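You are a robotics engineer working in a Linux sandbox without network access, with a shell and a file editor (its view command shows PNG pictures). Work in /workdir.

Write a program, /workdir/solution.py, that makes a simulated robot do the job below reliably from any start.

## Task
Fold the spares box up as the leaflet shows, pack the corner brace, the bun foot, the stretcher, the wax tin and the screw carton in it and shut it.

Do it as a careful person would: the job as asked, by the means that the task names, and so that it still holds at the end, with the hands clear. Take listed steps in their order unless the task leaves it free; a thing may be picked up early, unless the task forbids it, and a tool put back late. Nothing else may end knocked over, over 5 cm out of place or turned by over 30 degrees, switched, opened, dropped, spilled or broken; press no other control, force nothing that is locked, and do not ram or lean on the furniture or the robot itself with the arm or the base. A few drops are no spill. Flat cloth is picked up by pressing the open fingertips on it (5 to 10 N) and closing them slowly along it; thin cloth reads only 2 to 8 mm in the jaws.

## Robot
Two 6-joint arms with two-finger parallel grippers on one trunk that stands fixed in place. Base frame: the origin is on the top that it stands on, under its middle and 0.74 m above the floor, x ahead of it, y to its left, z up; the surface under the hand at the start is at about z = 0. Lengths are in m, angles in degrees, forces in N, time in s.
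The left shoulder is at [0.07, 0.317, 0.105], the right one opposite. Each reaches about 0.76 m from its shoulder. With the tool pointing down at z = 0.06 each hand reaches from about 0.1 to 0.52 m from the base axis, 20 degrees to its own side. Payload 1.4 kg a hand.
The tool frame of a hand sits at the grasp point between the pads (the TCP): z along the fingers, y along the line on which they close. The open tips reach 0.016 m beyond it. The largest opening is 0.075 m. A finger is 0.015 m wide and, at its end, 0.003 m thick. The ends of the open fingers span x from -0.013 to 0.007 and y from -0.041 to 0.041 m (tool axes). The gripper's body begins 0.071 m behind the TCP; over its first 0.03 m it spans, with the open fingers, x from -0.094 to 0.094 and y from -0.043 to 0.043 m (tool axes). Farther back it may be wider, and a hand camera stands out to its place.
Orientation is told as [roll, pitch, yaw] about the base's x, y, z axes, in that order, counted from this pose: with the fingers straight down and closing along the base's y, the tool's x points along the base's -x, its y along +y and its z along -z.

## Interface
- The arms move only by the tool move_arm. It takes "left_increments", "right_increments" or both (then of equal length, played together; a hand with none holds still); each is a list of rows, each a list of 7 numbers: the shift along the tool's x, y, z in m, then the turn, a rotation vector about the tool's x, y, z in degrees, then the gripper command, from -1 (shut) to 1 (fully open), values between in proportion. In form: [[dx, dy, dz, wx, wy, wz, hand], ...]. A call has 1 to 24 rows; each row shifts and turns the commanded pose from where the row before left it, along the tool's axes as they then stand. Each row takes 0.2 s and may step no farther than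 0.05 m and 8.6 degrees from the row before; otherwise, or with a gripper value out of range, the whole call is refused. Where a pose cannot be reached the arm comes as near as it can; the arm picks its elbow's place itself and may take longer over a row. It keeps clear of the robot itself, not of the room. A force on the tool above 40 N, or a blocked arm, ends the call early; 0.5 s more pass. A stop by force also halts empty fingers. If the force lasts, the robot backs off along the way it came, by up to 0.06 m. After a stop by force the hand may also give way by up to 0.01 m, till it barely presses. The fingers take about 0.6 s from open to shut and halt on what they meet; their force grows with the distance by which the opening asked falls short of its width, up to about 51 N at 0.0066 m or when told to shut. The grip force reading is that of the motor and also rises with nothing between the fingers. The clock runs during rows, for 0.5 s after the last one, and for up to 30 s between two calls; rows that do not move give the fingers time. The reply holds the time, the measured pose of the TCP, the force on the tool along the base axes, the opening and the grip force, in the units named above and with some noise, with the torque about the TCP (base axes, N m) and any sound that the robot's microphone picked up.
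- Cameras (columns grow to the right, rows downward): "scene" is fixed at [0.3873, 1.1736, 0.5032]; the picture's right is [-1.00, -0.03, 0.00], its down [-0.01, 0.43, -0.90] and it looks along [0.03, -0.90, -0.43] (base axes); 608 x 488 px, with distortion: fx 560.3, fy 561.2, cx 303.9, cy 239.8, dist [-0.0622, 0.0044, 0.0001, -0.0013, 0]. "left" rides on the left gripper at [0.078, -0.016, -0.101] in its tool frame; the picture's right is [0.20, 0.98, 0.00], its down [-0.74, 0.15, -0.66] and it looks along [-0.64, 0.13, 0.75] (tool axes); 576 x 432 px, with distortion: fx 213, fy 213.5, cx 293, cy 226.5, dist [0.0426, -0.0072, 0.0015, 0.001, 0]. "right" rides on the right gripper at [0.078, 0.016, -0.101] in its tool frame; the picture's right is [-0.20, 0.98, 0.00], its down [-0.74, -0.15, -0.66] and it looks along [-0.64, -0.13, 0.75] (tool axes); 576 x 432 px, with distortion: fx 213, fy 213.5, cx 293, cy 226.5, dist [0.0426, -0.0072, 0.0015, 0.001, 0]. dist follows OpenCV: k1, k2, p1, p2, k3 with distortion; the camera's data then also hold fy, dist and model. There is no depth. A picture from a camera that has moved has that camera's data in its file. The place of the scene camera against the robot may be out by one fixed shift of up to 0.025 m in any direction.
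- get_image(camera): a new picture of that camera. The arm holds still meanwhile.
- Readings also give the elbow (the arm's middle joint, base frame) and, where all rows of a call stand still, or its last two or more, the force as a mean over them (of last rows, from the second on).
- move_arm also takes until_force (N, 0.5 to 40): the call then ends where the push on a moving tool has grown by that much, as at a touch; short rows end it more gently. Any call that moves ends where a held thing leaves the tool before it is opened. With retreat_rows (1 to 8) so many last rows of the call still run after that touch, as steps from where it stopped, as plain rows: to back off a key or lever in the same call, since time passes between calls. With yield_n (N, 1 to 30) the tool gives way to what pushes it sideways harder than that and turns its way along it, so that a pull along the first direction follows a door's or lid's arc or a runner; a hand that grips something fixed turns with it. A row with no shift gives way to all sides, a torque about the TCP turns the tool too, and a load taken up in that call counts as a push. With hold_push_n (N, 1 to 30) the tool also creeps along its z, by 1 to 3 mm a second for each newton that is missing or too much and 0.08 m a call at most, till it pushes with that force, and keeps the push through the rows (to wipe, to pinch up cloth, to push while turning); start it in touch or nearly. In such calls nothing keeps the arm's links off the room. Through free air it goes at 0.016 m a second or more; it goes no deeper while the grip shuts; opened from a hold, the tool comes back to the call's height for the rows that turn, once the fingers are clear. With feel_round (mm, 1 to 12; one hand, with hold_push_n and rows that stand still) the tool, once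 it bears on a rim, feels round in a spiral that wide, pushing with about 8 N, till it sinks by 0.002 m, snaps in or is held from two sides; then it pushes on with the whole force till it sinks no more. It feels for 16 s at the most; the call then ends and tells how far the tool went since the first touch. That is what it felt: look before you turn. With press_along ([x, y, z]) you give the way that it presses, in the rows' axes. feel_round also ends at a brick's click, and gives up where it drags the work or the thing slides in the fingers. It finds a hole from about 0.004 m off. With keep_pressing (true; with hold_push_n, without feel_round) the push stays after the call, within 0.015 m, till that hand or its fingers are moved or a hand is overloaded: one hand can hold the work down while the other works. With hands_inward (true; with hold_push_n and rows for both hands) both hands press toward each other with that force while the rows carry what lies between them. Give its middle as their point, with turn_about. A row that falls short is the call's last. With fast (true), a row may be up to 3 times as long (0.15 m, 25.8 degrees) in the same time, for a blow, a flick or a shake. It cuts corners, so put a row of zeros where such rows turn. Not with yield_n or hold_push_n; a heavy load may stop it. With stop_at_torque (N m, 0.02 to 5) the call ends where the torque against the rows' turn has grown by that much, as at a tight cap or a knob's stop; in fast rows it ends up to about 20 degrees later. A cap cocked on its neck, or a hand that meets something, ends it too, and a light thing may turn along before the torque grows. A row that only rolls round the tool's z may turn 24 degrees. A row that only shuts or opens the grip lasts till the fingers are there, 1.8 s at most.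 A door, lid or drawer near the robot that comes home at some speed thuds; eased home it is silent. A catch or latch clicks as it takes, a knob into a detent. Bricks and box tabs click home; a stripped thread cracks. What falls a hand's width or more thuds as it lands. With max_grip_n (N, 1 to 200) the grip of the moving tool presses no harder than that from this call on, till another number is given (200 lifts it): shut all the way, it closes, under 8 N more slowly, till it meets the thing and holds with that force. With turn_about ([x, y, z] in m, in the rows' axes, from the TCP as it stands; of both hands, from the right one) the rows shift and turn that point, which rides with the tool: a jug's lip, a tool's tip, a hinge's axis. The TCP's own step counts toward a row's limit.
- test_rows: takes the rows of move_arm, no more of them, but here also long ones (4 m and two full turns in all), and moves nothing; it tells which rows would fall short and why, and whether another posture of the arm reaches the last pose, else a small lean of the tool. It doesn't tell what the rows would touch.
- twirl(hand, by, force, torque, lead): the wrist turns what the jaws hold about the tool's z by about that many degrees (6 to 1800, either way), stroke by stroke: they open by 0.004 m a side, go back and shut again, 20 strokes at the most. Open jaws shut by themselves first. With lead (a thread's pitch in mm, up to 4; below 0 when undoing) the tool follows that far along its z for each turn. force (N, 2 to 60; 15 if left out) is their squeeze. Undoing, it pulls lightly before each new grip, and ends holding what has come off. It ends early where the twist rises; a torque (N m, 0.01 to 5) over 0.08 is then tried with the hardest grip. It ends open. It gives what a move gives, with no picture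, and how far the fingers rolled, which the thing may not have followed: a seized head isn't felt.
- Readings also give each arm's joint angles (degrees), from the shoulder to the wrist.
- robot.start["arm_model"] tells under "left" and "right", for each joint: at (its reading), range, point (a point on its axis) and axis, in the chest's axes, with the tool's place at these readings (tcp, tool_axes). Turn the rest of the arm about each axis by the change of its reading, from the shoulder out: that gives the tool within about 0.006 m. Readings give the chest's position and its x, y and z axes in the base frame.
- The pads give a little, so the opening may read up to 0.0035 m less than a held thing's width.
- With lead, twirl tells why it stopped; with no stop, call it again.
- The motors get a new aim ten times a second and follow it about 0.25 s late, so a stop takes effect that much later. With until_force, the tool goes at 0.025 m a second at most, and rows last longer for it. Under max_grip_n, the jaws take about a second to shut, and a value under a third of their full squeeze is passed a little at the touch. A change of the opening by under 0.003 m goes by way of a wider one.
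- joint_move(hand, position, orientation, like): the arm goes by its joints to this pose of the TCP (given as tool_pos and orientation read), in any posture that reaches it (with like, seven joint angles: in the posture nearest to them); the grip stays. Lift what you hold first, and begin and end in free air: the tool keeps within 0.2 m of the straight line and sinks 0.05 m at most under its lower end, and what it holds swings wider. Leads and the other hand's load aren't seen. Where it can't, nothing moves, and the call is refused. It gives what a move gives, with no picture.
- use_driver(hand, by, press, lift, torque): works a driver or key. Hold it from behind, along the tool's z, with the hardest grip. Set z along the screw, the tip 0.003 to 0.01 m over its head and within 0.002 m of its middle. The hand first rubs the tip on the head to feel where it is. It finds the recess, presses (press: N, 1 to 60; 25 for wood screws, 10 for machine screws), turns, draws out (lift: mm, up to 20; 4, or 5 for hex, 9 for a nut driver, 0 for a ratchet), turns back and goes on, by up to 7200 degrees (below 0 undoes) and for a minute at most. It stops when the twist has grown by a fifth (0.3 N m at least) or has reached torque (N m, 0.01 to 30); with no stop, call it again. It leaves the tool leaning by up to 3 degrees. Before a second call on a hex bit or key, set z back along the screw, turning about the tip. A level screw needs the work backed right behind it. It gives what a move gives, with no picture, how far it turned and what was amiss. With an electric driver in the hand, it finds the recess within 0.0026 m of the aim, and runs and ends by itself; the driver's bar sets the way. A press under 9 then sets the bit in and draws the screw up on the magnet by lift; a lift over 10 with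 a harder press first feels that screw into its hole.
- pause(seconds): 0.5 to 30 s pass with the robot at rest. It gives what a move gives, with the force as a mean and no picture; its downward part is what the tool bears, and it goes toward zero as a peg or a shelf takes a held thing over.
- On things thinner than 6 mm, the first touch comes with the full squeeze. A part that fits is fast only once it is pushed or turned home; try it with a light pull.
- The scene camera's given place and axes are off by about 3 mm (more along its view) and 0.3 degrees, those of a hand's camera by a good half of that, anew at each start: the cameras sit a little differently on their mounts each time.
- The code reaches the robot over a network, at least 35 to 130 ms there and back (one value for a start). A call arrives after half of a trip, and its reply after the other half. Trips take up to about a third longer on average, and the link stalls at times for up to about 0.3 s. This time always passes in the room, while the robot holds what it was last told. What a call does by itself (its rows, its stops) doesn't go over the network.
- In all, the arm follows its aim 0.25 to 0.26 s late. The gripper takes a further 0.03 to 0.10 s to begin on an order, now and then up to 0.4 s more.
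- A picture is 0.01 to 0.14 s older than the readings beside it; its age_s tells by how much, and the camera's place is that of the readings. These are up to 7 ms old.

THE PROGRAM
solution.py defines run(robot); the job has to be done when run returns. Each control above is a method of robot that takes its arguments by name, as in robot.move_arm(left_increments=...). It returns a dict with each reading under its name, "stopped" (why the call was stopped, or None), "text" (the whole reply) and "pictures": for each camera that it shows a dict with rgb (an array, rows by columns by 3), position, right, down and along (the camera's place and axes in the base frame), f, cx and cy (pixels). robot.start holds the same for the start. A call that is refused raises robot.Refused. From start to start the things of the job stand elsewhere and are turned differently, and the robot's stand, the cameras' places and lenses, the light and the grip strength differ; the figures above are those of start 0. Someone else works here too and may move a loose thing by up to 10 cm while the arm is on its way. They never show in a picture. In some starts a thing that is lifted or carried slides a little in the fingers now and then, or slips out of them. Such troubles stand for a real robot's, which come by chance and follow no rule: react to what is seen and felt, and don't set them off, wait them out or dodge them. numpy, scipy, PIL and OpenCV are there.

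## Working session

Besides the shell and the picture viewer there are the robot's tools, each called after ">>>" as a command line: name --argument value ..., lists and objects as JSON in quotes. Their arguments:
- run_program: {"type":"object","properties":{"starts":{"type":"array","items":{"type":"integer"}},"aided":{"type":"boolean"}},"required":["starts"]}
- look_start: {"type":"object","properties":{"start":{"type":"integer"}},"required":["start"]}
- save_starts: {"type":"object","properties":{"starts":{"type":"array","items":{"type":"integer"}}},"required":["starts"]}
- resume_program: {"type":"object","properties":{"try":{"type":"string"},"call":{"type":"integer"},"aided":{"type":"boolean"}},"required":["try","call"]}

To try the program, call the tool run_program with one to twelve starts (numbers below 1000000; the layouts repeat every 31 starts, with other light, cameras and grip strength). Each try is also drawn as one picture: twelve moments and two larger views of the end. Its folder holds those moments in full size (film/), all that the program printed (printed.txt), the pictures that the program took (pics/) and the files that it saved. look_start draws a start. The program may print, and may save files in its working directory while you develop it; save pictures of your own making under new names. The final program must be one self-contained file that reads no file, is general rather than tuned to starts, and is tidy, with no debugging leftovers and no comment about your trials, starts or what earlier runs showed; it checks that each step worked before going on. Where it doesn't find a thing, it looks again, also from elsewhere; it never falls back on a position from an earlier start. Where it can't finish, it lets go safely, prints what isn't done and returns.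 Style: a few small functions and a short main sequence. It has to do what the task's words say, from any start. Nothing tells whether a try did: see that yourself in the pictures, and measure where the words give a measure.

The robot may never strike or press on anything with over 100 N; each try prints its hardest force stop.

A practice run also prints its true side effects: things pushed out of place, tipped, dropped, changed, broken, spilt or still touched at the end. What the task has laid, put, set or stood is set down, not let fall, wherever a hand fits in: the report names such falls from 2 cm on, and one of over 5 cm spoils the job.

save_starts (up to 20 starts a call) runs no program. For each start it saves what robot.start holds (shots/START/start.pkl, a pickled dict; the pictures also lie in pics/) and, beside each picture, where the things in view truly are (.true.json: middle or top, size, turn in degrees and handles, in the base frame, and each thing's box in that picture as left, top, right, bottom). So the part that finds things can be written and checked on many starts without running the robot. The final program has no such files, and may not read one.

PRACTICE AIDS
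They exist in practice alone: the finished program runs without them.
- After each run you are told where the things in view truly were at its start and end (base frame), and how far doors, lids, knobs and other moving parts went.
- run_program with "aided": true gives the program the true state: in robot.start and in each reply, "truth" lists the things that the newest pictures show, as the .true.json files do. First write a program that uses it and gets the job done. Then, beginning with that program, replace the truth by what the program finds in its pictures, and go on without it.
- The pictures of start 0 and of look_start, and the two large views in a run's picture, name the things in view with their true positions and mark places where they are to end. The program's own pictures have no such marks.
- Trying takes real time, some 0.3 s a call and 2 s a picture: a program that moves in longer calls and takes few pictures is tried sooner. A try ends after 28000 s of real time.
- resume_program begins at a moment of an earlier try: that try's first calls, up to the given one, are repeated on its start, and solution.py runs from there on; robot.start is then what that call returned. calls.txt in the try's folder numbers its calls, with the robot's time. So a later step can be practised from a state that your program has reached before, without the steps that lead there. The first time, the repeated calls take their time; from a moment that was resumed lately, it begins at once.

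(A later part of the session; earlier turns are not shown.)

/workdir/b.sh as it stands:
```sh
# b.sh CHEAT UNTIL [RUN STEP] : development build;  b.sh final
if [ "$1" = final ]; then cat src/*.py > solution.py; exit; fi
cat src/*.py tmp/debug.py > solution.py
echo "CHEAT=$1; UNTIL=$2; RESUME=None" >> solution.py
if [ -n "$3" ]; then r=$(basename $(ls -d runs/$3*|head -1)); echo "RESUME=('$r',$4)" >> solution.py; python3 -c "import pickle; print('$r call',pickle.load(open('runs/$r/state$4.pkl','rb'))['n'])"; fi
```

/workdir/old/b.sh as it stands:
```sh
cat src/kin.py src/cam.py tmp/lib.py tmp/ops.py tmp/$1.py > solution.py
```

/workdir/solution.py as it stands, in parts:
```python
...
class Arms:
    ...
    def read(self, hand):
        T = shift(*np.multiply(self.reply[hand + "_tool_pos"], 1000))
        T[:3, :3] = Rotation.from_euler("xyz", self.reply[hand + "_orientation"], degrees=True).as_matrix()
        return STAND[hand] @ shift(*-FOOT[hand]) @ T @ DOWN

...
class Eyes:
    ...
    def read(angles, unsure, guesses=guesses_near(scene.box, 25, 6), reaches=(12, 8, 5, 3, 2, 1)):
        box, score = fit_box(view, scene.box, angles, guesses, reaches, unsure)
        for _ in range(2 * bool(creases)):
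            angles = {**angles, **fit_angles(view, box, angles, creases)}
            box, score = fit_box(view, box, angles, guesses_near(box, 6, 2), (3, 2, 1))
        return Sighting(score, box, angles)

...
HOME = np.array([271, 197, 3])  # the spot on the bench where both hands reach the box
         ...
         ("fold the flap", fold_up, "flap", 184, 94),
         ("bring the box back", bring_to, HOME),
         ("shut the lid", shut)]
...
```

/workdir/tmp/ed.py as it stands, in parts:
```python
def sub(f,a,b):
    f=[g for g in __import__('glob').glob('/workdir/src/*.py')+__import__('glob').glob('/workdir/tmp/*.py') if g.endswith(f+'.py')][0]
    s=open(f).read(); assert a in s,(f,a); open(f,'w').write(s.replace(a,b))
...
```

```bash
cd /workdir && cat src/70_fold.py src/80_pack.py
```

```text
# ---------------------------------------------------------------- folding
# Card springs back by about a third, so each crease is bent well past the angle at which it is to rest.

CREASE_MOMENT = 420
EARS = ["left front ear", "right front ear", "left back ear", "right back ear"]
PINS = [(30, -245, 125, 25), (30, -245, 100, 25), (50, -262, 135, 35), (50, -262, 100, 35), (-10, -230, 140, 25)]


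def height(name):
    return apply(inv(PANELS[name].crease), PANELS[name].corners)[:, 1].max()


def pinch(crease, hand, y, z, lean, width, inner=(0, 0), outer=(0, 0), twist=0, squeeze=0):
    """A step with the inner fingertip at y and z of a crease's frame and the hand leaning inward.

    inner and outer are the forces of the two fingertips along that y and z.
    """
    T = shift(0, y, z) @ spin(X, lean)
    step = exerting(T @ shift(0, width / 2) @ hand, max(width - squeeze, 0), ((0, *inner), place(T)),
                    ((0, *outer), place(T @ shift(0, width))), moment=twist * X)
    return step._replace(pose=crease @ step.pose)


def expect(job, name, angle, least):
    """Look at a crease that should rest at about this angle."""
    job.scene.angles[name], job.unsure = angle, []
    inspect(job, name)
    if job.scene.angles[name] < least:
        raise Snag(f"the {name} stands at only {job.scene.angles[name]:.0f} degrees")


def fold_up(job, name, far, least):
    """Raise a flat panel and push it over to the far angle, with one fingertip holding the box down."""
    now, size = job.scene.angles.get(name, 0), height(name)
    if now >= least and name in job.creased:
        return
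    over = np.linspace(50, far + 5 * (now > least - 10), 21) if far > 126 else []

    def plan(*grip):
        at = stance(name, *grip)
        steps = [at(-4, 75, -5, size + 10), *(at(-10, -1, lean, size + 10, (-3, -21)) for lean in (-3, 36)),
                 *(pushing(at, angle) for angle in over[::5]), at(-25, 70, 3, 75)]
        return {LEFT: steps} if clear_of_walls({**job.scene.angles, name: 0}, steps) else None

    full_height = [x for x in (0, -15, 15, -35, 35) if depth_inside(name, apply(PANELS[name].crease, [(1.2 * x, size - 1, 0)])) > 0]
    at = stance(name, *stage(job, plan, full_height, (0, 12, -10, 22), (0, 180)))
    park(job, RIGHT)
    job.unsure = [name]
    if now < 62:
        lever(job, at, size, min(now, 50), min(far - 90, 36))
    else:
        approach(job, LEFT, at(-25, 70, 3, 75))
    act(job, LEFT, at(-25, 10, 3, 75), pace=8)
    if len(over):
        landing = [at(-49, 10, 3, 75), at(-49, 2, 3, 75, (0, -3)), at(-49, -1, 3, 75, (0, -13))]
        act(job, LEFT, *landing, pushing(at, 50), rows=4)
        act(job, LEFT, *(pushing(at, angle) for angle in over), hold=15)
        act(job, LEFT, *(pushing(at, angle, 0.6) for angle in over[::-2]))
        act(job, LEFT, *landing[1::-1], at(-25, 10, 3, 75), rows=3)
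    job.creased.add(name)
    act(job, LEFT, at(-25, 70, 3, 75))
    expect(job, name, 0.53 * far, least)


def pushing(at, angle, effort=1, lift=0):
    """A step with the inner fingertip on the box and the outer one pushing a panel to an angle."""
    y, z = 49 + 29 * cos(angle) + 2 * sin(angle), 2 + 29 * sin(angle) - 2 * cos(angle)
    press, push = effort * np.interp(angle, (110, 165), (14, 5)), effort ** 4 * np.interp(angle, (80, 100, 170), (0, 8, 17))
    return at(-49, lift - 1, atan(z, y), np.hypot(y, z), (0.5 * push * sin(angle), -press), (-push * sin(angle), push * cos(angle)))


def stance(name, along, tilt, facing):
    crease, hand = PANELS[name].crease @ shift(along), hand_down(facing, tilt)
    return lambda *args, **more: pinch(crease, hand, *args, **more)


def lever(job, at, size, angle, last_lean):
    """Pin a panel's crease with one fingertip and rock its edge up with the other; then pinch it and lean it inward."""
    y, span, width = -10, size + 10, size
    approach(job, LEFT, at(-4, 75, -5, span))
    act(job, LEFT, at(-4, 14, -5, span))
    act(job, LEFT, at(-4, 3, -5, span, outer=(0, -3)), at(-12, 3, -5, span, (-2, 0), (0, -3)), pace=4)
    for press in (20, 18, 15, 13, 13, 13, 13)[int(max(angle, 0) / 9):]:
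        with suppress(Jolted):
            act(job, LEFT, at(y, 2, -4, span, (0, -press), (0, -2)), rows=3)
            act(job, LEFT, at(y, 2, -4, span, (-3, -press), (0, -2), squeeze=16), rows=4, hold=2, grip=20)
            width = job.arms.width(LEFT)
            if press < 17 and width < size - 12:
                break
            act(job, LEFT, *(at(y, 2, lean, width, (-3, -press - 2), (0, 2), squeeze=14) for lean in np.linspace(3, 36, 6)), hold=11)
            y, span = -3, size + 1
            act(job, LEFT, *(at(y, 2, lean, span + 7, (0, -10)) for lean in (36, *np.linspace(36, -4, 8))),
                *[at(y, 2, -4, span, (0, -8), (0, -2))] * 3)
    act(job, LEFT, *(at(-3, -1, *key, (0, -12)) for key in np.linspace((0, width), (last_lean, 1), 10)), hold=14, grip=FULL_GRIP)
    job.arms.set_jaws(LEFT, 12)
    act(job, LEFT, at(-3, -1, 3, 50, (0, -10)), at(-8, 10, 3, 60), rows=6)


def bending(angles, name, hand, point, grip, start, far, rest, force):
    """Steps that grip a standing panel at a point of its crease's frame and bend it: the way in, over and back.

    The force, exerted at the crease, keeps the box from turning along.
    """
    crease = folded(PANELS[name].parent, angles) @ PANELS[name].crease
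    now = angles.get(name, 0)

    def at(angle, width=0, ahead=0, effort=0):
        T = crease @ hinge(angle) @ shift(*point) @ spin(X, ahead) @ grip
        return exerting(T, width, (effort * force, place(crease)), moment=effort * CREASE_MOMENT * crease[:3, 0])

    first, last = at(now, 60, max(start - now, 0)), at(rest, 40)
    over = [at(a, effort=min((a - now) / 25, 1)) for a in np.arange(far, max(start, now), -7)[::-1]]
    back = [at(a, effort=(a - rest) / (far - rest)) for a in np.linspace(far, rest, 9)]
    return [above(hand, first), first], over, [*back, last, above(hand, last)]


def bend(job, hand, way_in, over, back):
    approach(job, hand, way_in[0])
    act(job, hand, way_in[1], pace=12)
    if job.arms.set_jaws(hand, 0) < 0.8:
        raise Snag("the fingers missed the card")
    act(job, hand, *over, hold=14)
    act(job, hand, *back[:-2])
    job.arms.set_jaws(hand, back[-1].width)
    act(job, hand, back[-1])


def pinning(x, y, facing, tilt):
    """Steps of the right hand that pin the flat lid to the bench, with the fingers apart so that it can't turn."""
    T = shift(x, y) @ hand_down(facing, tilt)
    return [Step(shift(z=70) @ T, 70), Step(shift(z=12) @ T, 70), Step(T, 70), exerting(T, 70, (-22 * Z, place(T)))]


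def pin(job, steps):
    """Pin the lid, unless the right hand does so there already."""
    if job.arms.step[RIGHT].load.any() and rows_needed(job.arms.step[RIGHT].pose, job.scene.box @ steps[-1].pose, 12, 5) == 1:
        return
    if free_room(job, RIGHT, joints(RIGHT, job.scene.box @ steps[0].pose), 70, ["box"]) < 40:
        park(job, LEFT)
    approach(job, RIGHT, steps[0])
    act(job, RIGHT, steps[1])
    act(job, RIGHT, *steps[2:], rows=5)


def turn_ear(job, name, far, least):
    """Turn an ear inward, with the right hand pinning the lid."""
    now, side = job.scene.angles.get(name, 0), PANELS[name].parent
    if now >= least:
        return
    fold_up(job, side, 166, 70)
    corner = place(PANELS[name].crease) * (0.8, 1, 0)
    up = np.sign(corner[0] * corner[1])

    def parts(pin_at, start, bearing):
        arm = corner - (*pin_at[:2], 0)
        return bending({**job.scene.angles, side: 88}, name, LEFT, (4 * up, 44, CARD / 2), spin(Y, 90 * up) @ hand_down(*bearing),
                       start, far + 4 * (now > 45), 90, up * CREASE_MOMENT * np.cross(arm, Z) / dot(arm, arm))

    def plan(pin_at, *grip):
        way_in, over, back = parts(pin_at, *grip)
        return {LEFT: [*way_in, *over[::-3], back[-1]], RIGHT: pinning(*pin_at)}

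    pin_at, *grip = stage(job, plan, PINS, (0, 25), [(90, 0), (90, -12), (90, 12), (-90, 10), (-90, 0)])
    pin(job, pinning(*pin_at))
    job.unsure = [name]
    bend(job, LEFT, *parts(pin_at, *grip))
    expect(job, name, 0.62 * (far - 15), least)


def rolling_in(angles):
    """Steps that raise the front wall by the inner wall, tip that inward, get the fingers astride of both and roll it in."""
    def by_outer(y, z, lean, width, force=(0, 0), twist=0):
        return pinch(shift(-55), hand_down(0, 15), y - width * cos(lean), z - width * sin(lean), lean, width, outer=force, twist=twist)

    def on_wall(front, inner, out):
        top = np.interp(inner, (0, 135), (0, 12))
        return place(folded("inner wall", {"front wall": front, "wall top": top, "inner wall": inner - top}) @ shift(0, 141.8 + out))[1:]

    now = angles.get("front wall", 0)
    y, z = on_wall(now, angles["inner wall"], 18)[0], on_wall(now, 90 - now, 28)[1]
    way_in = [by_outer(y + 35, z + lift, 0, 70) for lift in (50, 0)]
    lift = [by_outer(*on_wall(now, 90 - now, 28), 0, 0, (-3, 0), 200)]
    lift += [by_outer(*on_wall(front, inner, 28), lean, 0, (-8, -4), twist)
             for front, inner, lean, twist in ((25, 80, 15, 300), (60, 50, 20, 100), (93, 20, 20, 0)) if front > now]
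    roll = [by_outer(*on_wall(93, 40, 30), 10, 30, (-3, -3)), by_outer(*on_wall(92, 75, 34), 0, 30, (-2, -8)),
            by_outer(*on_wall(90, 85, 34), 0, 30, (5, -14)), by_outer(48, 57, 0, 0, (3, -7))]
    roll += [pinch(shift(-57), hand_down(0, 5), *key) for key in
             ((48, 57, 32, 0, (2, -6)), (50, 57, 32, 56, (2, -6)), (48, 53, -10, 56, (3, -7)), (47, 45, -5, 44, (3, -8)),
              (46, 37, 0, 44, (5, -10)), (50, 27, 0, 40, (6, -7)), (60, 14, 0, 30, (3, -2)))]
    return way_in, lift, roll


def seating(width, tilt, force=0, lift=0):
    """A step astride of the front wall, with the edge of the palm bearing on its top."""
    T = shift(-58, 81, 11.5 + lift) @ hand_down(0, -tilt)
    return exerting(T, width, (-force * Z, place(T @ shift(-94, 0, -89))))


def lock_front(job):
    """Raise the front wall, roll the inner wall over the ears and press its tabs into their slots."""
    def plan(pin_at):
        return {LEFT: way_in + lift + roll + [seating(10, 25, 32), seating(40, 0, lift=65)], RIGHT: pinning(*pin_at)}

    if min(job.scene.angles.get(name, 0) for name in ("front wall", "wall top")) > 82:
        return
    if job.scene.angles.get("front wall", 0) < 15:
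        fold_up(job, "inner wall", 98, 38)
    job.scene.angles["wall top"] = 5
    way_in, lift, roll = rolling_in(job.scene.angles)
    pin(job, pinning(*stage(job, plan, PINS)[0]))
    approach(job, LEFT, way_in[0])
    job.unsure = ["front wall", "inner wall"]
    act(job, LEFT, way_in[1], pace=12)
    act(job, LEFT, *lift, rows=9, hold=5, grip=FULL_GRIP)
    for step in roll:
        act(job, LEFT, step, rows=7)
        if norm(place(job.arms.pose(LEFT)) - place(job.scene.box @ step.pose)) > 28:
            raise Snag("the inner wall didn't roll in")
    seat_tabs(job)
    job.unsure = ["front wall"]
    job.scene.angles.update({name: 90 for name in ("wall top", "inner wall", "left side", "right side", *EARS[:2])})
    act(job, LEFT, seating(10, 18), seating(40, 12), seating(40, 0, lift=65), rows=5)
    park(job, RIGHT)
    expect(job, "front wall", 90, 82)


def seat_tabs(job):
    """Squeeze the two walls together, bear on their top and ease the grip, until both tabs have clicked."""
    job.arms.heard = ""
    for _ in range(4):
        act(job, LEFT, seating(0, 12), rows=7, hold=8)
        if not 5.5 < job.arms.width(LEFT) < 14 or job.arms.pose(LEFT)[2, 3] > 32:
            raise Snag("the fingers aren't astride of the front wall")
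        act(job, LEFT, seating(10.5, 18), seating(10.5, 25, 5), seating(10.5, 25, 32), rows=7, hold=5)
        for width in (0, 9.5):
            act(job, LEFT, seating(width, 25, 32), hold=10)
        if job.arms.heard.count("click") >= 2:
            return
    raise Snag("the tabs didn't click into their slots")


# ---------------------------------------------------------------- packing

# Where each spare lies in the box; the strip behind the front wall stays free for the lid's flap.
SLOTS = {"corner brace": flat(36, 37, 0), "bun foot": flat(59, -17, 0), "stretcher": flat(0, -63, 0),
         "wax tin": flat(-3, -17, 0), "screw carton": flat(-55, 25, 90)}
Grasp = namedtuple("Grasp", "skew grip lean span")


def opened(grasp, spare, extra):
    """The step with the jaws that much wider than a spare at this pose, and the lower fingertip no lower for it."""
    width = np.minimum(grasp.span + extra, 75)
    return Step(shift(z=np.abs(sin(grasp.lean)) * (width - grasp.span) / 2) @ spare @ grasp.grip, width)


def grasps(job, name, hand):
    """The ways in which a hand can grip a spare where it lies, the best first."""
    length, width, tall = SOLIDS[name].size
    facings, skews = (15, [0]) if SOLIDS[name].rounding else (90 if length < 65 else 180, [0, -12, 12, -24, 24])
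    facing, skew, tilt, lean, along = grid(np.arange(0, 360, facings), skews, np.r_[-32:40:8, 40:53:3], [0, -12, 12, -22, 22, -30, 30],
                                           [0, -35, 35, -58, 58] if length > 100 else [0])
    span, lowest = np.where(facing % 180, length, width), 1.5 + 6 * np.abs(sin(tilt))
    highest = tall - 3 - span * np.abs(sin(lean)) / cos(lean)
    low = np.minimum(lowest + (tall - 21) * (SOLIDS[name].rounding == 0) / 2, (lowest + highest) / 2)
    grip = (flat(along, 0, facing) @ shift((tall / 2 - low) * np.tan(np.radians(tilt - 20)), 4 * sin(lean), low + np.abs(sin(lean)) * span / 2)
            @ spin(X, lean) @ hand_down(0, tilt))
    T, opening, _ = opened(Grasp(skew, grip, lean, span), job.scene.places[name] @ spin(Z, skew), 24)
    q = joints(hand, T)
    room = np.minimum(free_room(job, hand, q, opening, [name, "bench"]), free_room(job, hand, joints(hand, backed_off(T)), opening))
    cost = (np.abs(tilt - 18) / 3 + np.abs(lean) + np.abs(skew) + np.abs(along) / 2 + span + 2 * np.maximum(48 - q[:, 2], 0)
            - 2.5 * np.minimum(room, 12))
    return [Grasp(skew[k], grip[k], lean[k], span[k]) for k in np.argsort(cost) if room[k] > 0 and highest[k] > lowest[k]]


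def lifted(T, part=1):
    """Straight up by a wall's height, and a little back so as to stay in reach."""
    return shift(z=part * (WALL + 10)) @ backed_off(T, part * 10)


def transfer(job, name, targets, hands, squarely=False):
    """Move a spare to the first of the targets that a hand can set it down on; False if there is none."""
    for hand in hands:
        best, most = None, -3
        for grasp in [g for g in grasps(job, name, hand) if not squarely or (abs(g.lean) <= 12 and not g.skew)][:80]:
            T, opening, _ = opened(grasp, targets, 9)
            room = np.full(len(T), 6.0)
            for part in (0, 1, 0.5, 0.25, 0.75):
                if (hopeful := room > most + 1).any():
                    found = free_room(job, hand, joints(hand, lifted(T[hopeful], part)), opening, [name, "bench"])
                    room[hopeful] = np.minimum(room[hopeful], found)
            if room.max() > most + 1 and job.arms.reaches(hand, opened(grasp, job.scene.places[name] @ spin(Z, grasp.skew), 24)):
                best, most = (grasp, targets[np.argmax(room)]), room.max()
            if most > 2:
                break
        if best:
            carry_spare(job, name, hand, *best)
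            return True
    return False


def carry_spare(job, name, hand, grasp, target):
    """Pick a spare up and set it down on the target; if that fails with it still in the hand, where it was."""
    arms, places = job.arms, job.scene.places
    take_hold(job, name, hand, grasp)
    origin = places.pop(name) @ spin(Z, grasp.skew)
    try:
        arms.move(hand, Step(backed_off(arms.step[hand].pose, 40), 0), pace=10, carrying=True)
        set_down(job, name, hand, grasp, target)
    except Snag as snag:
        last = arms.pose(hand) @ inv(grasp.grip)
        with suppress(Snag):
            if not isinstance(snag, Slipped) and name not in places:
                set_down(job, name, hand, grasp, origin)
        places.setdefault(name, flat(*place(last)[:2], heading(last)))
        raise


def take_hold(job, name, hand, grasp):
    arms, places = job.arms, job.scene.places

    def around(extra, distance=0):
        T, width, _ = opened(grasp, places[name] @ spin(Z, grasp.skew), extra)
        return Step(backed_off(T, distance), width)

    travel(job, hand, *around(24, 62)[:2])
    check_spare(job, hand, name, around(0).pose)
    arms.move(hand, *(around(24, distance) for distance in (40, 22, 10, 3, 0)), rows=3, hold=3)
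    arms.move(hand, around(0), rows=5, grip=20)
    if abs(arms.set_jaws(hand, 0, grip=20) - grasp.span + 1) > 5 + abs(grasp.lean) / 4:
        raise Snag(f"the {name} isn't gripped right")


def set_down(job, name, hand, grasp, target):
    arms, T = job.arms, target @ grasp.grip
    travel(job, hand, lifted(T), 0, cargo=apply(inv(grasp.grip), along_outline(footprint(name), 15)[0]))
    arms.move(hand, Step(shift(z=12) @ T, 0), pace=10, carrying=True)
    arms.move(hand, Step(T, 0), pace=4, hold=2, carrying=True)
    job.scene.places[name] = target
    clear = opened(grasp, target, 9)
    arms.set_jaws(hand, arms.width(hand))
    arms.move(hand, clear, rows=3, hold=3)
    arms.move(hand, Step(lifted(clear.pose), clear.width), pace=10)


def footprint(name):
    x, y, _ = SOLIDS[name].size / 2
    return np.array([(x, y, 0), (-x, y, 0), (-x, -y, 0), (x, -y, 0)])


def free_spots(job, name, near, avoid):
    """Poses on the bench where a spare would lie clear of all else and of the points to avoid, the nearest first."""
    poses = on_bench(vector(*grid(np.arange(100, 570, 25), np.arange(-380, 620, 25), np.arange(0, 360, 30))))
    points = apply(poses, along_outline(footprint(name), 25)[0])
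    taken = np.vstack([avoid, cover(job.scene.box, job.scene.angles)])
    room = np.min([job.scene.distance(points, [name, "box"]) - 30, cKDTree(taken[:, :2]).query(points[..., :2])[0] - 30,
                   apply(inv(BENCH), points)[..., 0] - 50, *(norm(points - foot, axis=-1) - 130 for foot in FOOT.values())], axis=0)
    poses = poses[room.min(-1) > 0]
    return poses[np.argsort(norm(place(poses) - near, axis=1), kind="stable")[:600]]


def cover(box, angles):
    """Points all over the bench under the box."""
    points = rim(angles)
    return apply(box, vector(*grid(*np.linspace(points.min(0), points.max(0), 20).T[:2]), 0))


def set_aside(job, name, avoid):
    """Move a spare out of the way of the points to avoid, and of the box at home."""
    hand = find_spare(job, name)
    near = 0.85 * place(job.scene.places[name]) + 0.15 * FOOT[hand]
    if not transfer(job, name, free_spots(job, name, near, np.vstack([avoid, cover(on_bench(HOME), {})])), [hand, OTHER[hand]]):
        raise Snag(f"the {name} is in the way and can't be moved")
    find_spare(job, name)


def pack(job, name):
    """Lay a spare in its place in the box, by way of a handier one if need be."""
    scene = job.scene
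    slots = scene.box @ shift(z=CARD) @ SLOTS[name] @ spin(Z, np.arange(0, 360, 15 if SOLIDS[name].rounding else 180))
    for _ in range(5):
        hand = find_spare(job, name)
        astray = norm(apply(slots - scene.places[name], SOLIDS[name].corners)[..., :2], axis=-1).max(-1).min()
        if astray < 12 and scene.is_packed(name):
            return
        if transfer(job, name, slots, [hand], squarely=True):
            continue
        if scene.is_packed(name) and astray < 20:
            return
        if hand == RIGHT:
            handier = scene.box @ shift(10, -205, CARD) @ spin(Z, np.arange(0, 360, 15))
        else:
            handier = free_spots(job, name, 0.6 * place(scene.places[name]) + 0.4 * FOOT[LEFT], np.zeros((0, 3)))
        if not transfer(job, name, handier, [hand, OTHER[hand]]):
            break
    if not scene.is_packed(name):
        raise Snag(f"no hand can bring the {name} to the box")
```

```bash
cd /workdir && cat src/40_arms.py src/55_look.py; cat tmp/ed.py
```

```text
# ---------------------------------------------------------------- moving the arms

Step = namedtuple("Step", "pose width load", defaults=[np.zeros(6)])
PARKED = {LEFT: np.array([70.0, -3, 78, 70, 0, 0]), RIGHT: np.array([32.0, -20, 85, 75, 0, 0])}
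DETOUR = np.array([15, 20, 25, 20, 15, 25])
FULL_GRIP = 200


class Slipped(Snag):
    """What the hand held has left it."""


class Jolted(Snag):
    """The force on the hand has stopped it."""


def exerting(T, width, *pushes, moment=(0, 0, 0)):
    """A step that exerts a moment and forces, each given with the point where it acts."""
    force = sum((np.array(f, float) for f, _ in pushes), np.zeros(3))
    moment = sum((np.cross(p - place(T), f) for f, p in pushes), np.array(moment, float))
    return Step(T, width, np.r_[force @ T[:3, :3], moment @ T[:3, :3]])


def moved(T, steps):
    return [step._replace(pose=T @ step.pose) for step in steps]


def backed_off(T, distance=62):
    return T @ shift(z=-distance)


def bearable(hand, q, bent):
    """How many times as far the joints could give way before the robot takes its arm to be blocked."""
    behind = norm(place(links(hand, q + bent)[-1]) - place(links(hand, q)[-1]), axis=-1)
    return 1 / np.maximum(behind / 106, np.abs(bent).max(-1) / 14 + 0.01)


def row(A, B, width):
    change = inv(A) @ B
    return np.r_[place(change) / 1000, rotation(change), np.clip(width / 37.5 - 1, -1, 1)].tolist()


class Arms:
    """Moves the hands by true poses, and has them push by aiming beyond what they touch."""

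    def __init__(self, robot):
        self.robot, self.reply = robot, robot.start
        self.error = {hand: np.zeros(6) for hand in FOOT}
        self.command = {hand: self.read(hand) for hand in FOOT}
        self.step = {hand: Step(self.pose(hand), self.width(hand)) for hand in FOOT}
        self.refused = {hand: [] for hand in FOOT}
        self.rests, self.heard = dict.fromkeys(FOOT, 0), ""

    def read(self, hand):
        T = shift(*np.multiply(self.reply[hand + "_tool_pos"], 1000))
        T[:3, :3] = Rotation.from_euler("xyz", self.reply[hand + "_orientation"], degrees=True).as_matrix()
        return STAND[hand] @ shift(*-FOOT[hand]) @ T @ DOWN

    def angles(self, hand):
        q = joints(hand, self.read(hand) @ inv(TCP))
        return q + sag(hand, q) + self.error[hand]

    def pose(self, hand):
        return links(hand, self.angles(hand))[-1]

    def width(self, hand):
        return self.reply[hand + "_width"] * 1000

    def correct(self, hand, stand, error):
        """Take note of where the arm truly stands and how far its joints are from their readings."""
        q = joints(hand, self.step[hand].pose) + error - self.error[hand]
        self.command[hand], STAND[hand] = stand @ inv(STAND[hand]) @ self.command[hand], stand
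        self.error[hand], self.step[hand] = error, self.step[hand]._replace(pose=links(hand, q)[-1])

    def aim(self, hand, step):
        q = joints(hand, step.pose)
        bent = give(hand, q, step.load)
        q = q + bent * min(bearable(hand, q, bent), 1) - sag(hand, q) - self.error[hand]
        return links(hand, np.clip(q, *JOINT_RANGE))[-1] @ TCP

    def reaches(self, hand, step):
        """Ask the robot whether it would go all the way to a step, coming in along the fingers."""
        way = np.linspace(self.angles(hand), joints(hand, backed_off(step.pose)), 9)[1:]
        poses = [self.command[hand], *(self.aim(hand, Step(T, 0)) for T in (*links(hand, way)[-1], step.pose @ shift(z=2)))]
        rows = [row(A, B, step.width) for A, B in zip(poses, poses[1:])]
        return not re.search(rf"short: row [\d, ]*{len(rows)}", self.robot.test_rows(**{hand + "_increments": rows})["text"])

    def send(self, hand, aims, carrying, options):
        """Go through pairs of a commanded pose and an opening, a row for each unless it is too far."""
        while aims:
            poses, rows, goals = [self.command[hand]], [], []
            while len(rows) < 24 and sum(goals) < len(aims):
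                T, width = aims[sum(goals)]
                count = rows_needed(poses[-1], T, 46, 8)
                poses.append(between(poses[-1], T, 1 / count))
                rows.append(row(*poses[-2:], width))
                goals.append(count == 1)
            self.reply = self.robot.move_arm(**{hand + "_increments": rows}, **options)
            self.heard += " ".join(re.findall("heard:.*", self.reply["text"]))
            early = re.search(r"(?:out of reach|stopped in).*?row (\d+)", self.reply["text"])
            done = min(int(early[1]), len(rows)) if early else len(rows)
            self.command[hand], aims = poses[done], aims[max(sum(goals[:done]), 1):]
            if early or self.reply["stopped"]:
                self.interrupted(hand, carrying)

    def interrupted(self, hand, carrying):
        """Give up the move, unless it was only card that eased off the fingers."""
        why, other = self.reply["stopped"] or "out of reach", OTHER[hand]
        if "robot's body" in self.reply["text"]:
            self.refused[hand].append(joints(hand, self.command[hand] @ inv(TCP)))
        for each in FOOT if self.reply["stopped"] else [hand]:
            if self.reply["stopped"] or not self.step[hand].load.any():
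                self.command[each] = between(self.read(each), self.command[each], 0.07)
            self.rests[each] = 0
        if "held thing" in why and not carrying:
            if self.step[other].load.any():
                self.move(other, self.step[other])
            return
        self.step[hand] = Step(self.pose(hand), self.step[hand].width)
        if "held thing" in why:
            raise Slipped("it slipped from the fingers")
        raise (Jolted if "force" in why else Snag)(f"the {hand} arm fell short ({why.split(';')[0]})")

    def settle(self, hand):
        """With the hand at rest in free air, its reading tells where a stop has left the commanded pose."""
        self.rests[hand] += 1
        self.command[hand] = between(self.command[hand], self.read(hand), 1 / self.rests[hand])

    def move(self, hand, *steps, pace=20, rows=1, hold=0, grip=None, carrying=False):
        """Go straight from step to step, by at most pace mm a row, and stay at the last for hold rows."""
        aims = []
        for step in steps:
            last, self.step[hand] = self.step[hand], step
            count = max(rows, rows_needed(last.pose, step.pose, pace, 7.5))
            for part in np.arange(1, count + 1) / count:
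                width, load = (a + (b - a) * part for a, b in zip(last[1:], step[1:]))
                aims.append((self.aim(hand, Step(between(last.pose, step.pose, part), width, load)), width))
        self.send(hand, aims + aims[-1:] * hold, carrying, {"max_grip_n": grip} if grip else {})

    def set_jaws(self, hand, width, grip=FULL_GRIP):
        self.move(hand, self.step[hand]._replace(width=width), grip=grip)
        return self.width(hand)


def free_room(job, hand, q, width, ignoring=()):
    """Room around an arm at these joint angles, with the other one where it is."""
    arms, other = job.arms, OTHER[hand]
    centres, read = balls(hand, q, width), q - arms.error[hand]
    aimed = balls(other, joints(other, arms.command[other] @ inv(TCP)), arms.width(other))
    return np.min([own_room(hand, read, width, arms.refused[hand]), job.scene.room(centres, ignoring),
                   gap_between(centres, balls(other, arms.angles(other), arms.width(other))) + 5,
                   gap_between(as_read(hand, balls(hand, read, width)), as_read(other, aimed))], axis=0)


def travel(job, hand, T, width, cargo=None):
    """Take a hand through free air to a pose; cargo is the corners of what it holds, in its frame."""
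    def room(q):
        found = free_room(job, hand, q, max(width, job.arms.width(hand)))
        if cargo is None:
            return found
        corners = apply(links(hand, q)[-1], cargo)
        return np.minimum(found, np.minimum(job.scene.distance(corners), corners[..., 2]).min(-1))

    if job.arms.step[hand].load.any():
        here = Step(job.arms.pose(hand), job.arms.step[hand].width)
        job.arms.move(hand, here, *moved(shift(z=22), [here]), rows=5)
    start, goal = joints(hand, job.arms.step[hand].pose), joints(hand, T)
    try:
        way = route(start, goal, room, 28, DETOUR)
    except Snag:
        way = np.vstack([route(start, PARKED[hand], room, 28, DETOUR), route(PARKED[hand], goal, room, 28, DETOUR)])
    gone = np.r_[0, np.cumsum(norm(np.diff(way, axis=0) * (1.2, 1.2, 1, 1, 0.8, 0.6), axis=1))]
    marks = np.linspace(0, gone[-1], int(gone[-1] / (4.5 if cargo is None else 3)) + 2)[1:]
    poses = links(hand, vector(*(np.interp(marks, gone, column) for column in way.T)))[-1]
    widths = np.where(marks < min(30, gone[-1] / 2), job.arms.step[hand].width, width)
    job.arms.move(hand, *map(Step, poses, widths), pace=46, hold=2, carrying=cargo is not None)
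    job.arms.settle(hand)


def park(job, hand):
    if norm(job.arms.angles(hand) - PARKED[hand]) > 8:
        travel(job, hand, links(hand, PARKED[hand])[-1], 0)


def let_go(job):
    """Ease off both hands, open them a little and lift them clear."""
    arms = job.arms
    for hand in FOOT:
        with suppress(Snag):
            arms.move(hand, Step(arms.pose(hand), arms.step[hand].width), rows=5)
    for hand in FOOT:
        T = arms.pose(hand)
        if T[2, 3] < 100:
            with suppress(Snag):
                width = arms.set_jaws(hand, min(75, arms.width(hand) + 20))
                ups = np.r_[shift(z=115 - T[2, 3]) @ T @ spin(Y, -np.arange(0, 40, 5)), T @ shift(z=[-60, -25])]
                room = free_room(job, hand, joints(hand, ups), width, ["box"])
                arms.move(hand, Step(ups[np.argmax(np.minimum(room, 5))], width), pace=8)


# ---------------------------------------------------------------- looking

SEEN = 0.5
Sighting = namedtuple("Sighting", "score box angles")


def viewpoints(job, hand, target, distance, spread=1.0):
    """Hand poses with room around them whose camera has a point in plain sight; and how steeply each looks down."""
    turn, lean, tilt, ahead, aside, farther = np.random.default_rng(0).uniform(-1, 1, (6, 700))
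    outward = target - FOOT[hand]
    T = spin(Z, atan(outward[1], outward[0]) + 70 * spread * turn) @ spin(X, 25 * spread * lean) @ hand_down(0, 22 + 42 * tilt)
    seen = shift(*place(job.eyes.mount[hand])) @ spin(Y, 7 * ahead - 17) @ spin(X, 10 * aside) @ shift(z=distance * (1 + 0.2 * spread * farther))
    T = shift(*(target - place(T @ seen)).T) @ T
    room = free_room(job, hand, joints(hand, T), 0)
    T, seen = (each[room > np.clip(room.max() - 15, 18, 30)] for each in (T, seen))
    if not len(T):
        raise Snag("there is nowhere to look from")
    return T, -(T @ seen)[:, 2, 2]


def look_at(job, hand, target, distance=250, merit=lambda cameras: 0):
    """A picture of a point from well above it, not from where the hand is, and from a camera pose of high merit."""
    poses, steep = viewpoints(job, hand, target, distance)
    way = norm(joints(hand, poses) - job.arms.angles(hand), axis=1)
    travel(job, hand, poses[np.argmax(steep + merit(poses @ job.eyes.mount[hand]) - way / 600 - (way < 15))], 0)
    return job.eyes.picture(job, hand)


def look_all_round(job, hand, target, count):
    """Pictures of a point from postures as different as can be."""
    poses, steep = viewpoints(job, hand, target, 290, 1.3)
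    poses = poses[steep > min(0.6, np.median(steep))]
    q = joints(hand, poses) / (15, 15, 20, 25, 20, 45)
    chosen = [int(np.argmin(norm(joints(hand, poses) - job.arms.angles(hand), axis=1)))]
    while len(chosen) < count:
        chosen.append(int(np.argmax(norm(q[:, None] - q[chosen], axis=-1).min(1))))
    views = []
    while chosen:
        here = chosen.pop(0)
        with suppress(Snag):
            travel(job, hand, poses[here], 0)
            views.append(job.eyes.picture(job, hand))
        chosen.sort(key=lambda k: norm(q[k] - q[here]))
    return views


def survey(job):
    """Find the blank and the leaflet, learn the arms' errors from the blank, and find the loose things."""
    scene = job.scene
    overview = job.eyes.picture(job, "scene")
    scene.places["leaflet"], _ = fit_thing(scene, "leaflet", [overview], guesses_near(on_bench((460, 170, -93)), 220, 30, 20000), (16, 12, 8, 5, 4))
    scene.box, _ = fit_box(overview, on_bench(HOME), {}, guesses_near(on_bench(HOME), 200, 90, 9000), (25, 18, 12, 8, 5, 3))
    views = []
    for hand, target in ((LEFT, shift(0, -50)), (RIGHT, shift(0, -190))):
        park(job, OTHER[hand])
        views += look_all_round(job, hand, place(scene.box @ target), 14)
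    calibrate(job, views)
    scene.places["leaflet"], _ = fit_thing(scene, "leaflet", views, guesses_near(scene.places["leaflet"], 30, 4), (16, 10, 6, 4, 3))
    for name in ("tape measure", "wax tin", "screw carton", "stretcher", "bun foot", "corner brace"):
        hunt(job, name, views)
    find_spare(job, "tape measure")


def hunt(job, name, views):
    """Find a thing in these pictures, or else look for it all over the bench."""
    spots = [(RIGHT, 420, -220), (RIGHT, 560, -180), (RIGHT, 580, -340), (RIGHT, 270, -160),
             (LEFT, 220, 470), (LEFT, 480, 470), (LEFT, 290, 660), (LEFT, 260, 220), (LEFT, 250, 0)]
    if SOLIDS[name].colour == "wood":
        spots = spots[4:] + spots[:4]
    while True:
        T, score = fit_thing(job.scene, name, views)
        if score > SEEN:
            job.scene.places[name] = T
            return
        if not spots:
            raise Snag(f"the {name} is nowhere to be seen")
        hand, *spot = spots.pop(0)
        with suppress(Snag):
            park(job, OTHER[hand])
            views = [look_at(job, hand, place(on_bench((*spot, 0))), 300)]


def check_spare(job, hand, name, grip):
    """Look whether a spare is still where it was, and correct its place across the jaws of a hand that is to grip it at this pose."""
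    before = job.scene.places[name]
    T, score = fit_thing(job.scene, name, [job.eyes.picture(job, hand)], guesses_near(before, 8, 8), (4, 2, 1.2, 1))
    off, sideways = place(T @ inv(before) @ grip - grip), grip[:3, 1] * (1, 1, 0)
    if score < 0.3 or norm(off) > 12:
        raise Snag(f"the {name} has moved")
    job.scene.places[name] = shift(*(sideways * dot(off, sideways))) @ before


def find_spare(job, name):
    """Take a close look at a spare, wherever it has got to, and tell which hand is nearer to it."""
    places = job.scene.places
    for _ in range(3):
        before = places[name]
        hand = min(FOOT, key=lambda each: norm(place(before) - FOOT[each]))
        park(job, OTHER[hand])
        view = look_at(job, hand, place(before), 160 + 0.65 * SOLIDS[name].size[0])
        T, score = fit_thing(job.scene, name, [view], np.vstack([guesses_near(before, reach, 180, 3000) for reach in (25, 70)]))
        if score > SEEN and norm(place(T - before)) < 25:
            places[name] = T
            return hand
        hunt(job, name, [view])
    raise Snag(f"the {name} can't be made out")


def check_box(job, hand):
    scene = job.scene
    box, score = fit_box(job.eyes.picture(job, hand), scene.box, scene.angles, guesses_near(scene.box, 8, 2), (5, 3, 2, 1, 0.7))
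    if score < 0.15:
        raise Snag("the box has moved")
    scene.move_box(box)


def inspect(job, *creases):
    """Look at the box from above for its pose, and for the angles of some creases."""
    scene = job.scene
    focus = scene.box @ (folded(creases[0], scene.angles) @ PANELS[creases[0]].crease if creases else shift(0, -40))

    def merit(cameras):
        x, y, z = apply(inv(cameras) @ scene.box, rim(scene.angles)).T
        along, up, inward = place(inv(focus) @ cameras).T
        askew = ramp(np.abs(atan(inward, np.hypot(along, up)) - 28), 5, 25) * bool(creases)
        return np.mean((np.abs(x) < 1.25 * z) & (y > -z) & (y < 0.1 * z), axis=0) - 0.5 * askew

    def read(angles, unsure, guesses=guesses_near(scene.box, 25, 6), reaches=(12, 8, 5, 3, 2, 1)):
        box, score = fit_box(view, scene.box, angles, guesses, reaches, unsure)
        for _ in range(2 * bool(creases)):
            angles = {**angles, **fit_angles(view, box, angles, creases)}
            box, score = fit_box(view, box, angles, guesses_near(box, 6, 2), (3, 2, 1))
        return Sighting(score, box, angles)

    view = look_at(job, LEFT, place(focus) * 0.65 + place(scene.box @ shift(0, -70)) * 0.35, 250 if creases and not job.unsure else 300, merit)
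    best = read(scene.angles, job.unsure)
    if job.unsure and (square := read({**scene.angles, **dict.fromkeys(job.unsure, 90)}, [])).score > best.score:
        best = square
    if best.score < 0.4:
        afar = read(scene.angles, job.unsure, guesses_near(scene.box, 130, 45, 5000), (25, 18, 12, 8, 5, 3, 2, 1))
        best = afar if afar.score > best.score + 0.05 else best
    if best.score < 0.28:
        raise Snag("the box can't be made out")
    scene.move_box(best.box)
    scene.angles.update(best.angles)
    job.unsure = []


def look_again(job):
    if job.arms.error[LEFT].any():
        park(job, RIGHT)
        inspect(job, *job.unsure)


def sub(f,a,b):
    f=[g for g in __import__('glob').glob('/workdir/src/*.py')+__import__('glob').glob('/workdir/tmp/*.py') if g.endswith(f+'.py')][0]
    s=open(f).read(); assert a in s,(f,a); open(f,'w').write(s.replace(a,b))
def redef(f,text):
    "replace the top-level def/class that text begins with"
    import re
    f=[g for g in __import__('glob').glob('/workdir/src/*.py') if g.endswith(f+'.py')][0]; s=open(f).read()
    for part in re.split(r'\n\n\n(?=def |class )',text.strip('\n')):
        name=re.match(r'(def|class) \w+',part)[0]; m=re.search(r'^'+name+r'\b.*?(?=\n\n\n|\n?\Z)',s,re.S|re.M)
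        if m: s=s[:m.start()]+part+s[m.end():]; end=m.start()+len(part)
        else: s=s[:end]+'\n\n\n'+part+s[end:]; end+=len(part)+3
    open(f,'w').write(s)
```

```bash
cd /workdir && python3 - <<'E'
import sys; sys.path.insert(0,'tmp')
from ed import *
sub('90_main','("bring the box back", bring_to, HOME)','("bring the box back", bring_to, HOME + (1, 15, 1))')
E
sh b.sh 0 3 && python3 -c "import ast;ast.parse(open('solution.py').read())"
```

```text
(no output)
```

>>> run_program --starts '[25]' --aided true

```text
start 25: the program ran to its end; ended at 293 s after 122 calls; force stops 0; side effects: none; picture: runs/097_start25/film.png
truly, at the start (base frame, m): spares box middle [0.315, 0.393, 0.002], turned 175.0 degrees; corner brace middle [0.381, 0.616, 0.016], turned 173.0 degrees; spares box inside top [0.314, 0.391, 0.003], turned 175.0 degrees; bun foot middle [0.552, 0.462, 0.014], turned 127.0 degrees; stretcher middle [0.649, 0.529, 0.011], turned -13.0 degrees; wax tin middle [0.375, -0.265, 0.011], turned 153.0 degrees; screw carton middle [0.276, -0.019, 0.013], turned 86.0 degrees; spares box right front ear middle [0.198, 0.514, 0.002], turned to -0.0 degrees (shut 90.0, open 0.0); spares box right side middle [0.188, 0.404, 0.002], turned to 0.0 degrees (shut 90.0, open 0.0); spares box wall top middle [0.327, 0.531, 0.002], turned to -0.0 degrees (shut 90.0, open 0.0); spares box front wall middle [0.324, 0.502, 0.002], turned to -0.0 degrees (shut 90.0, open 0.0); spares box inner wall middle [0.329, 0.559, 0.002], turned to -0.0 degrees (shut 90.0, open 0.0); tape measure middle [0.198, -0.071, 0.019], turned -49.0 degrees; spares box right back ear middle [0.178, 0.295, 0.002], turned to 0.0 degrees (shut 90.0,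 open 0.0); spares box back wall middle [0.305, 0.284, 0.002], turned to -0.0 degrees (shut 90.0, open 0.0); spares box left front ear middle [0.451, 0.491, 0.002], turned to -0.0 degrees (shut 90.0, open 0.0)
truly, at the end (base frame, m): spares box middle [0.363, 0.292, 0.002], turned 137.0 degrees; corner brace middle [0.381, 0.616, 0.016], turned 173.0 degrees; spares box inside top [0.362, 0.291, 0.003], turned 137.0 degrees; bun foot middle [0.552, 0.462, 0.014], turned 127.0 degrees; stretcher middle [0.649, 0.529, 0.011], turned -13.0 degrees; wax tin middle [0.375, -0.265, 0.011], turned 153.0 degrees; screw carton middle [0.289, -0.113, 0.013], turned 15.0 degrees; spares box back wall middle [0.289, 0.211, 0.002], turned to -0.1 degrees (shut 90.0, open 0.0); spares box right back ear middle [0.196, 0.298, 0.002], turned to 0.1 degrees (shut 90.0, open 0.0); spares box left back ear middle [0.368, 0.14, 0.027], turned to -0.7 degrees (shut 90.0, open 0.0); spares box left side middle [0.442, 0.22, 0.027], turned to 79.4 degrees (shut 90.0, open 0.0); spares box right side middle [0.27, 0.378, 0.002], turned to 0.3 degrees (shut 90.0, open 0.0); spares box lid middle [0.218, 0.134, 0.002], turned to 0.1 degrees (shut 90.0, open 0.0); spares box right lid wing middle [0.13, 0.211, 0.002], turned to 0.0 degrees (shut 90.0, open 0.0); spares box front wall middle [0.438, 0.373, 0.002], turned to 0.2 degrees (shut 90.0, open 0.0); spares box left lid wing middle [0.302, 0.053, 0.002], turned to 0.1 degrees (shut 90.0, open 0.0)
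truly, parts that move: spares box right front ear turns from 90 (shut) to 0 (open) degrees: -0 at the start, -0 to 0.2 on the way, 0.2 at the end; spares box right side turns from 90 (shut) to 0 (open) degrees: 0 at the start, 0 to 0.3 on the way, 0.3 at the end; spares box wall top turns from 90 (shut) to 0 (open) degrees: -0 at the start, -0.1 to -0 on the way, -0.1 at the end; spares box front wall turns from 90 (shut) to 0 (open) degrees: -0 at the start, -0 to 0.4 on the way, 0.2 at the end; spares box inner wall turns from 90 (shut) to 0 (open) degrees: -0 at the start, -0 to -0 on the way, -0 at the end; spares box right back ear turns from 90 (shut) to 0 (open) degrees: 0 at the start, 0 to 0.1 on the way, 0.1 at the end; spares box back wall turns from 90 (shut) to 0 (open) degrees: -0 at the start, -0.2 to 0.1 on the way, -0.1 at the end; spares box left front ear turns from 90 (shut) to 0 (open) degrees: -0 at the start, -6.6 to -0 on the way, -0.7 at the end
|0@0 |1@63 (35,-10,180) LS=79 |2@94 pick SC:r s0 l0 w40 CARRY[269. 207.   2.]->[263. 208.   3.] DONE 122 292.6 cpu44
```

```bash
cd /workdir && sh b.sh 0 None && cp -r src tmp/src098
```

```text
(no output)
```

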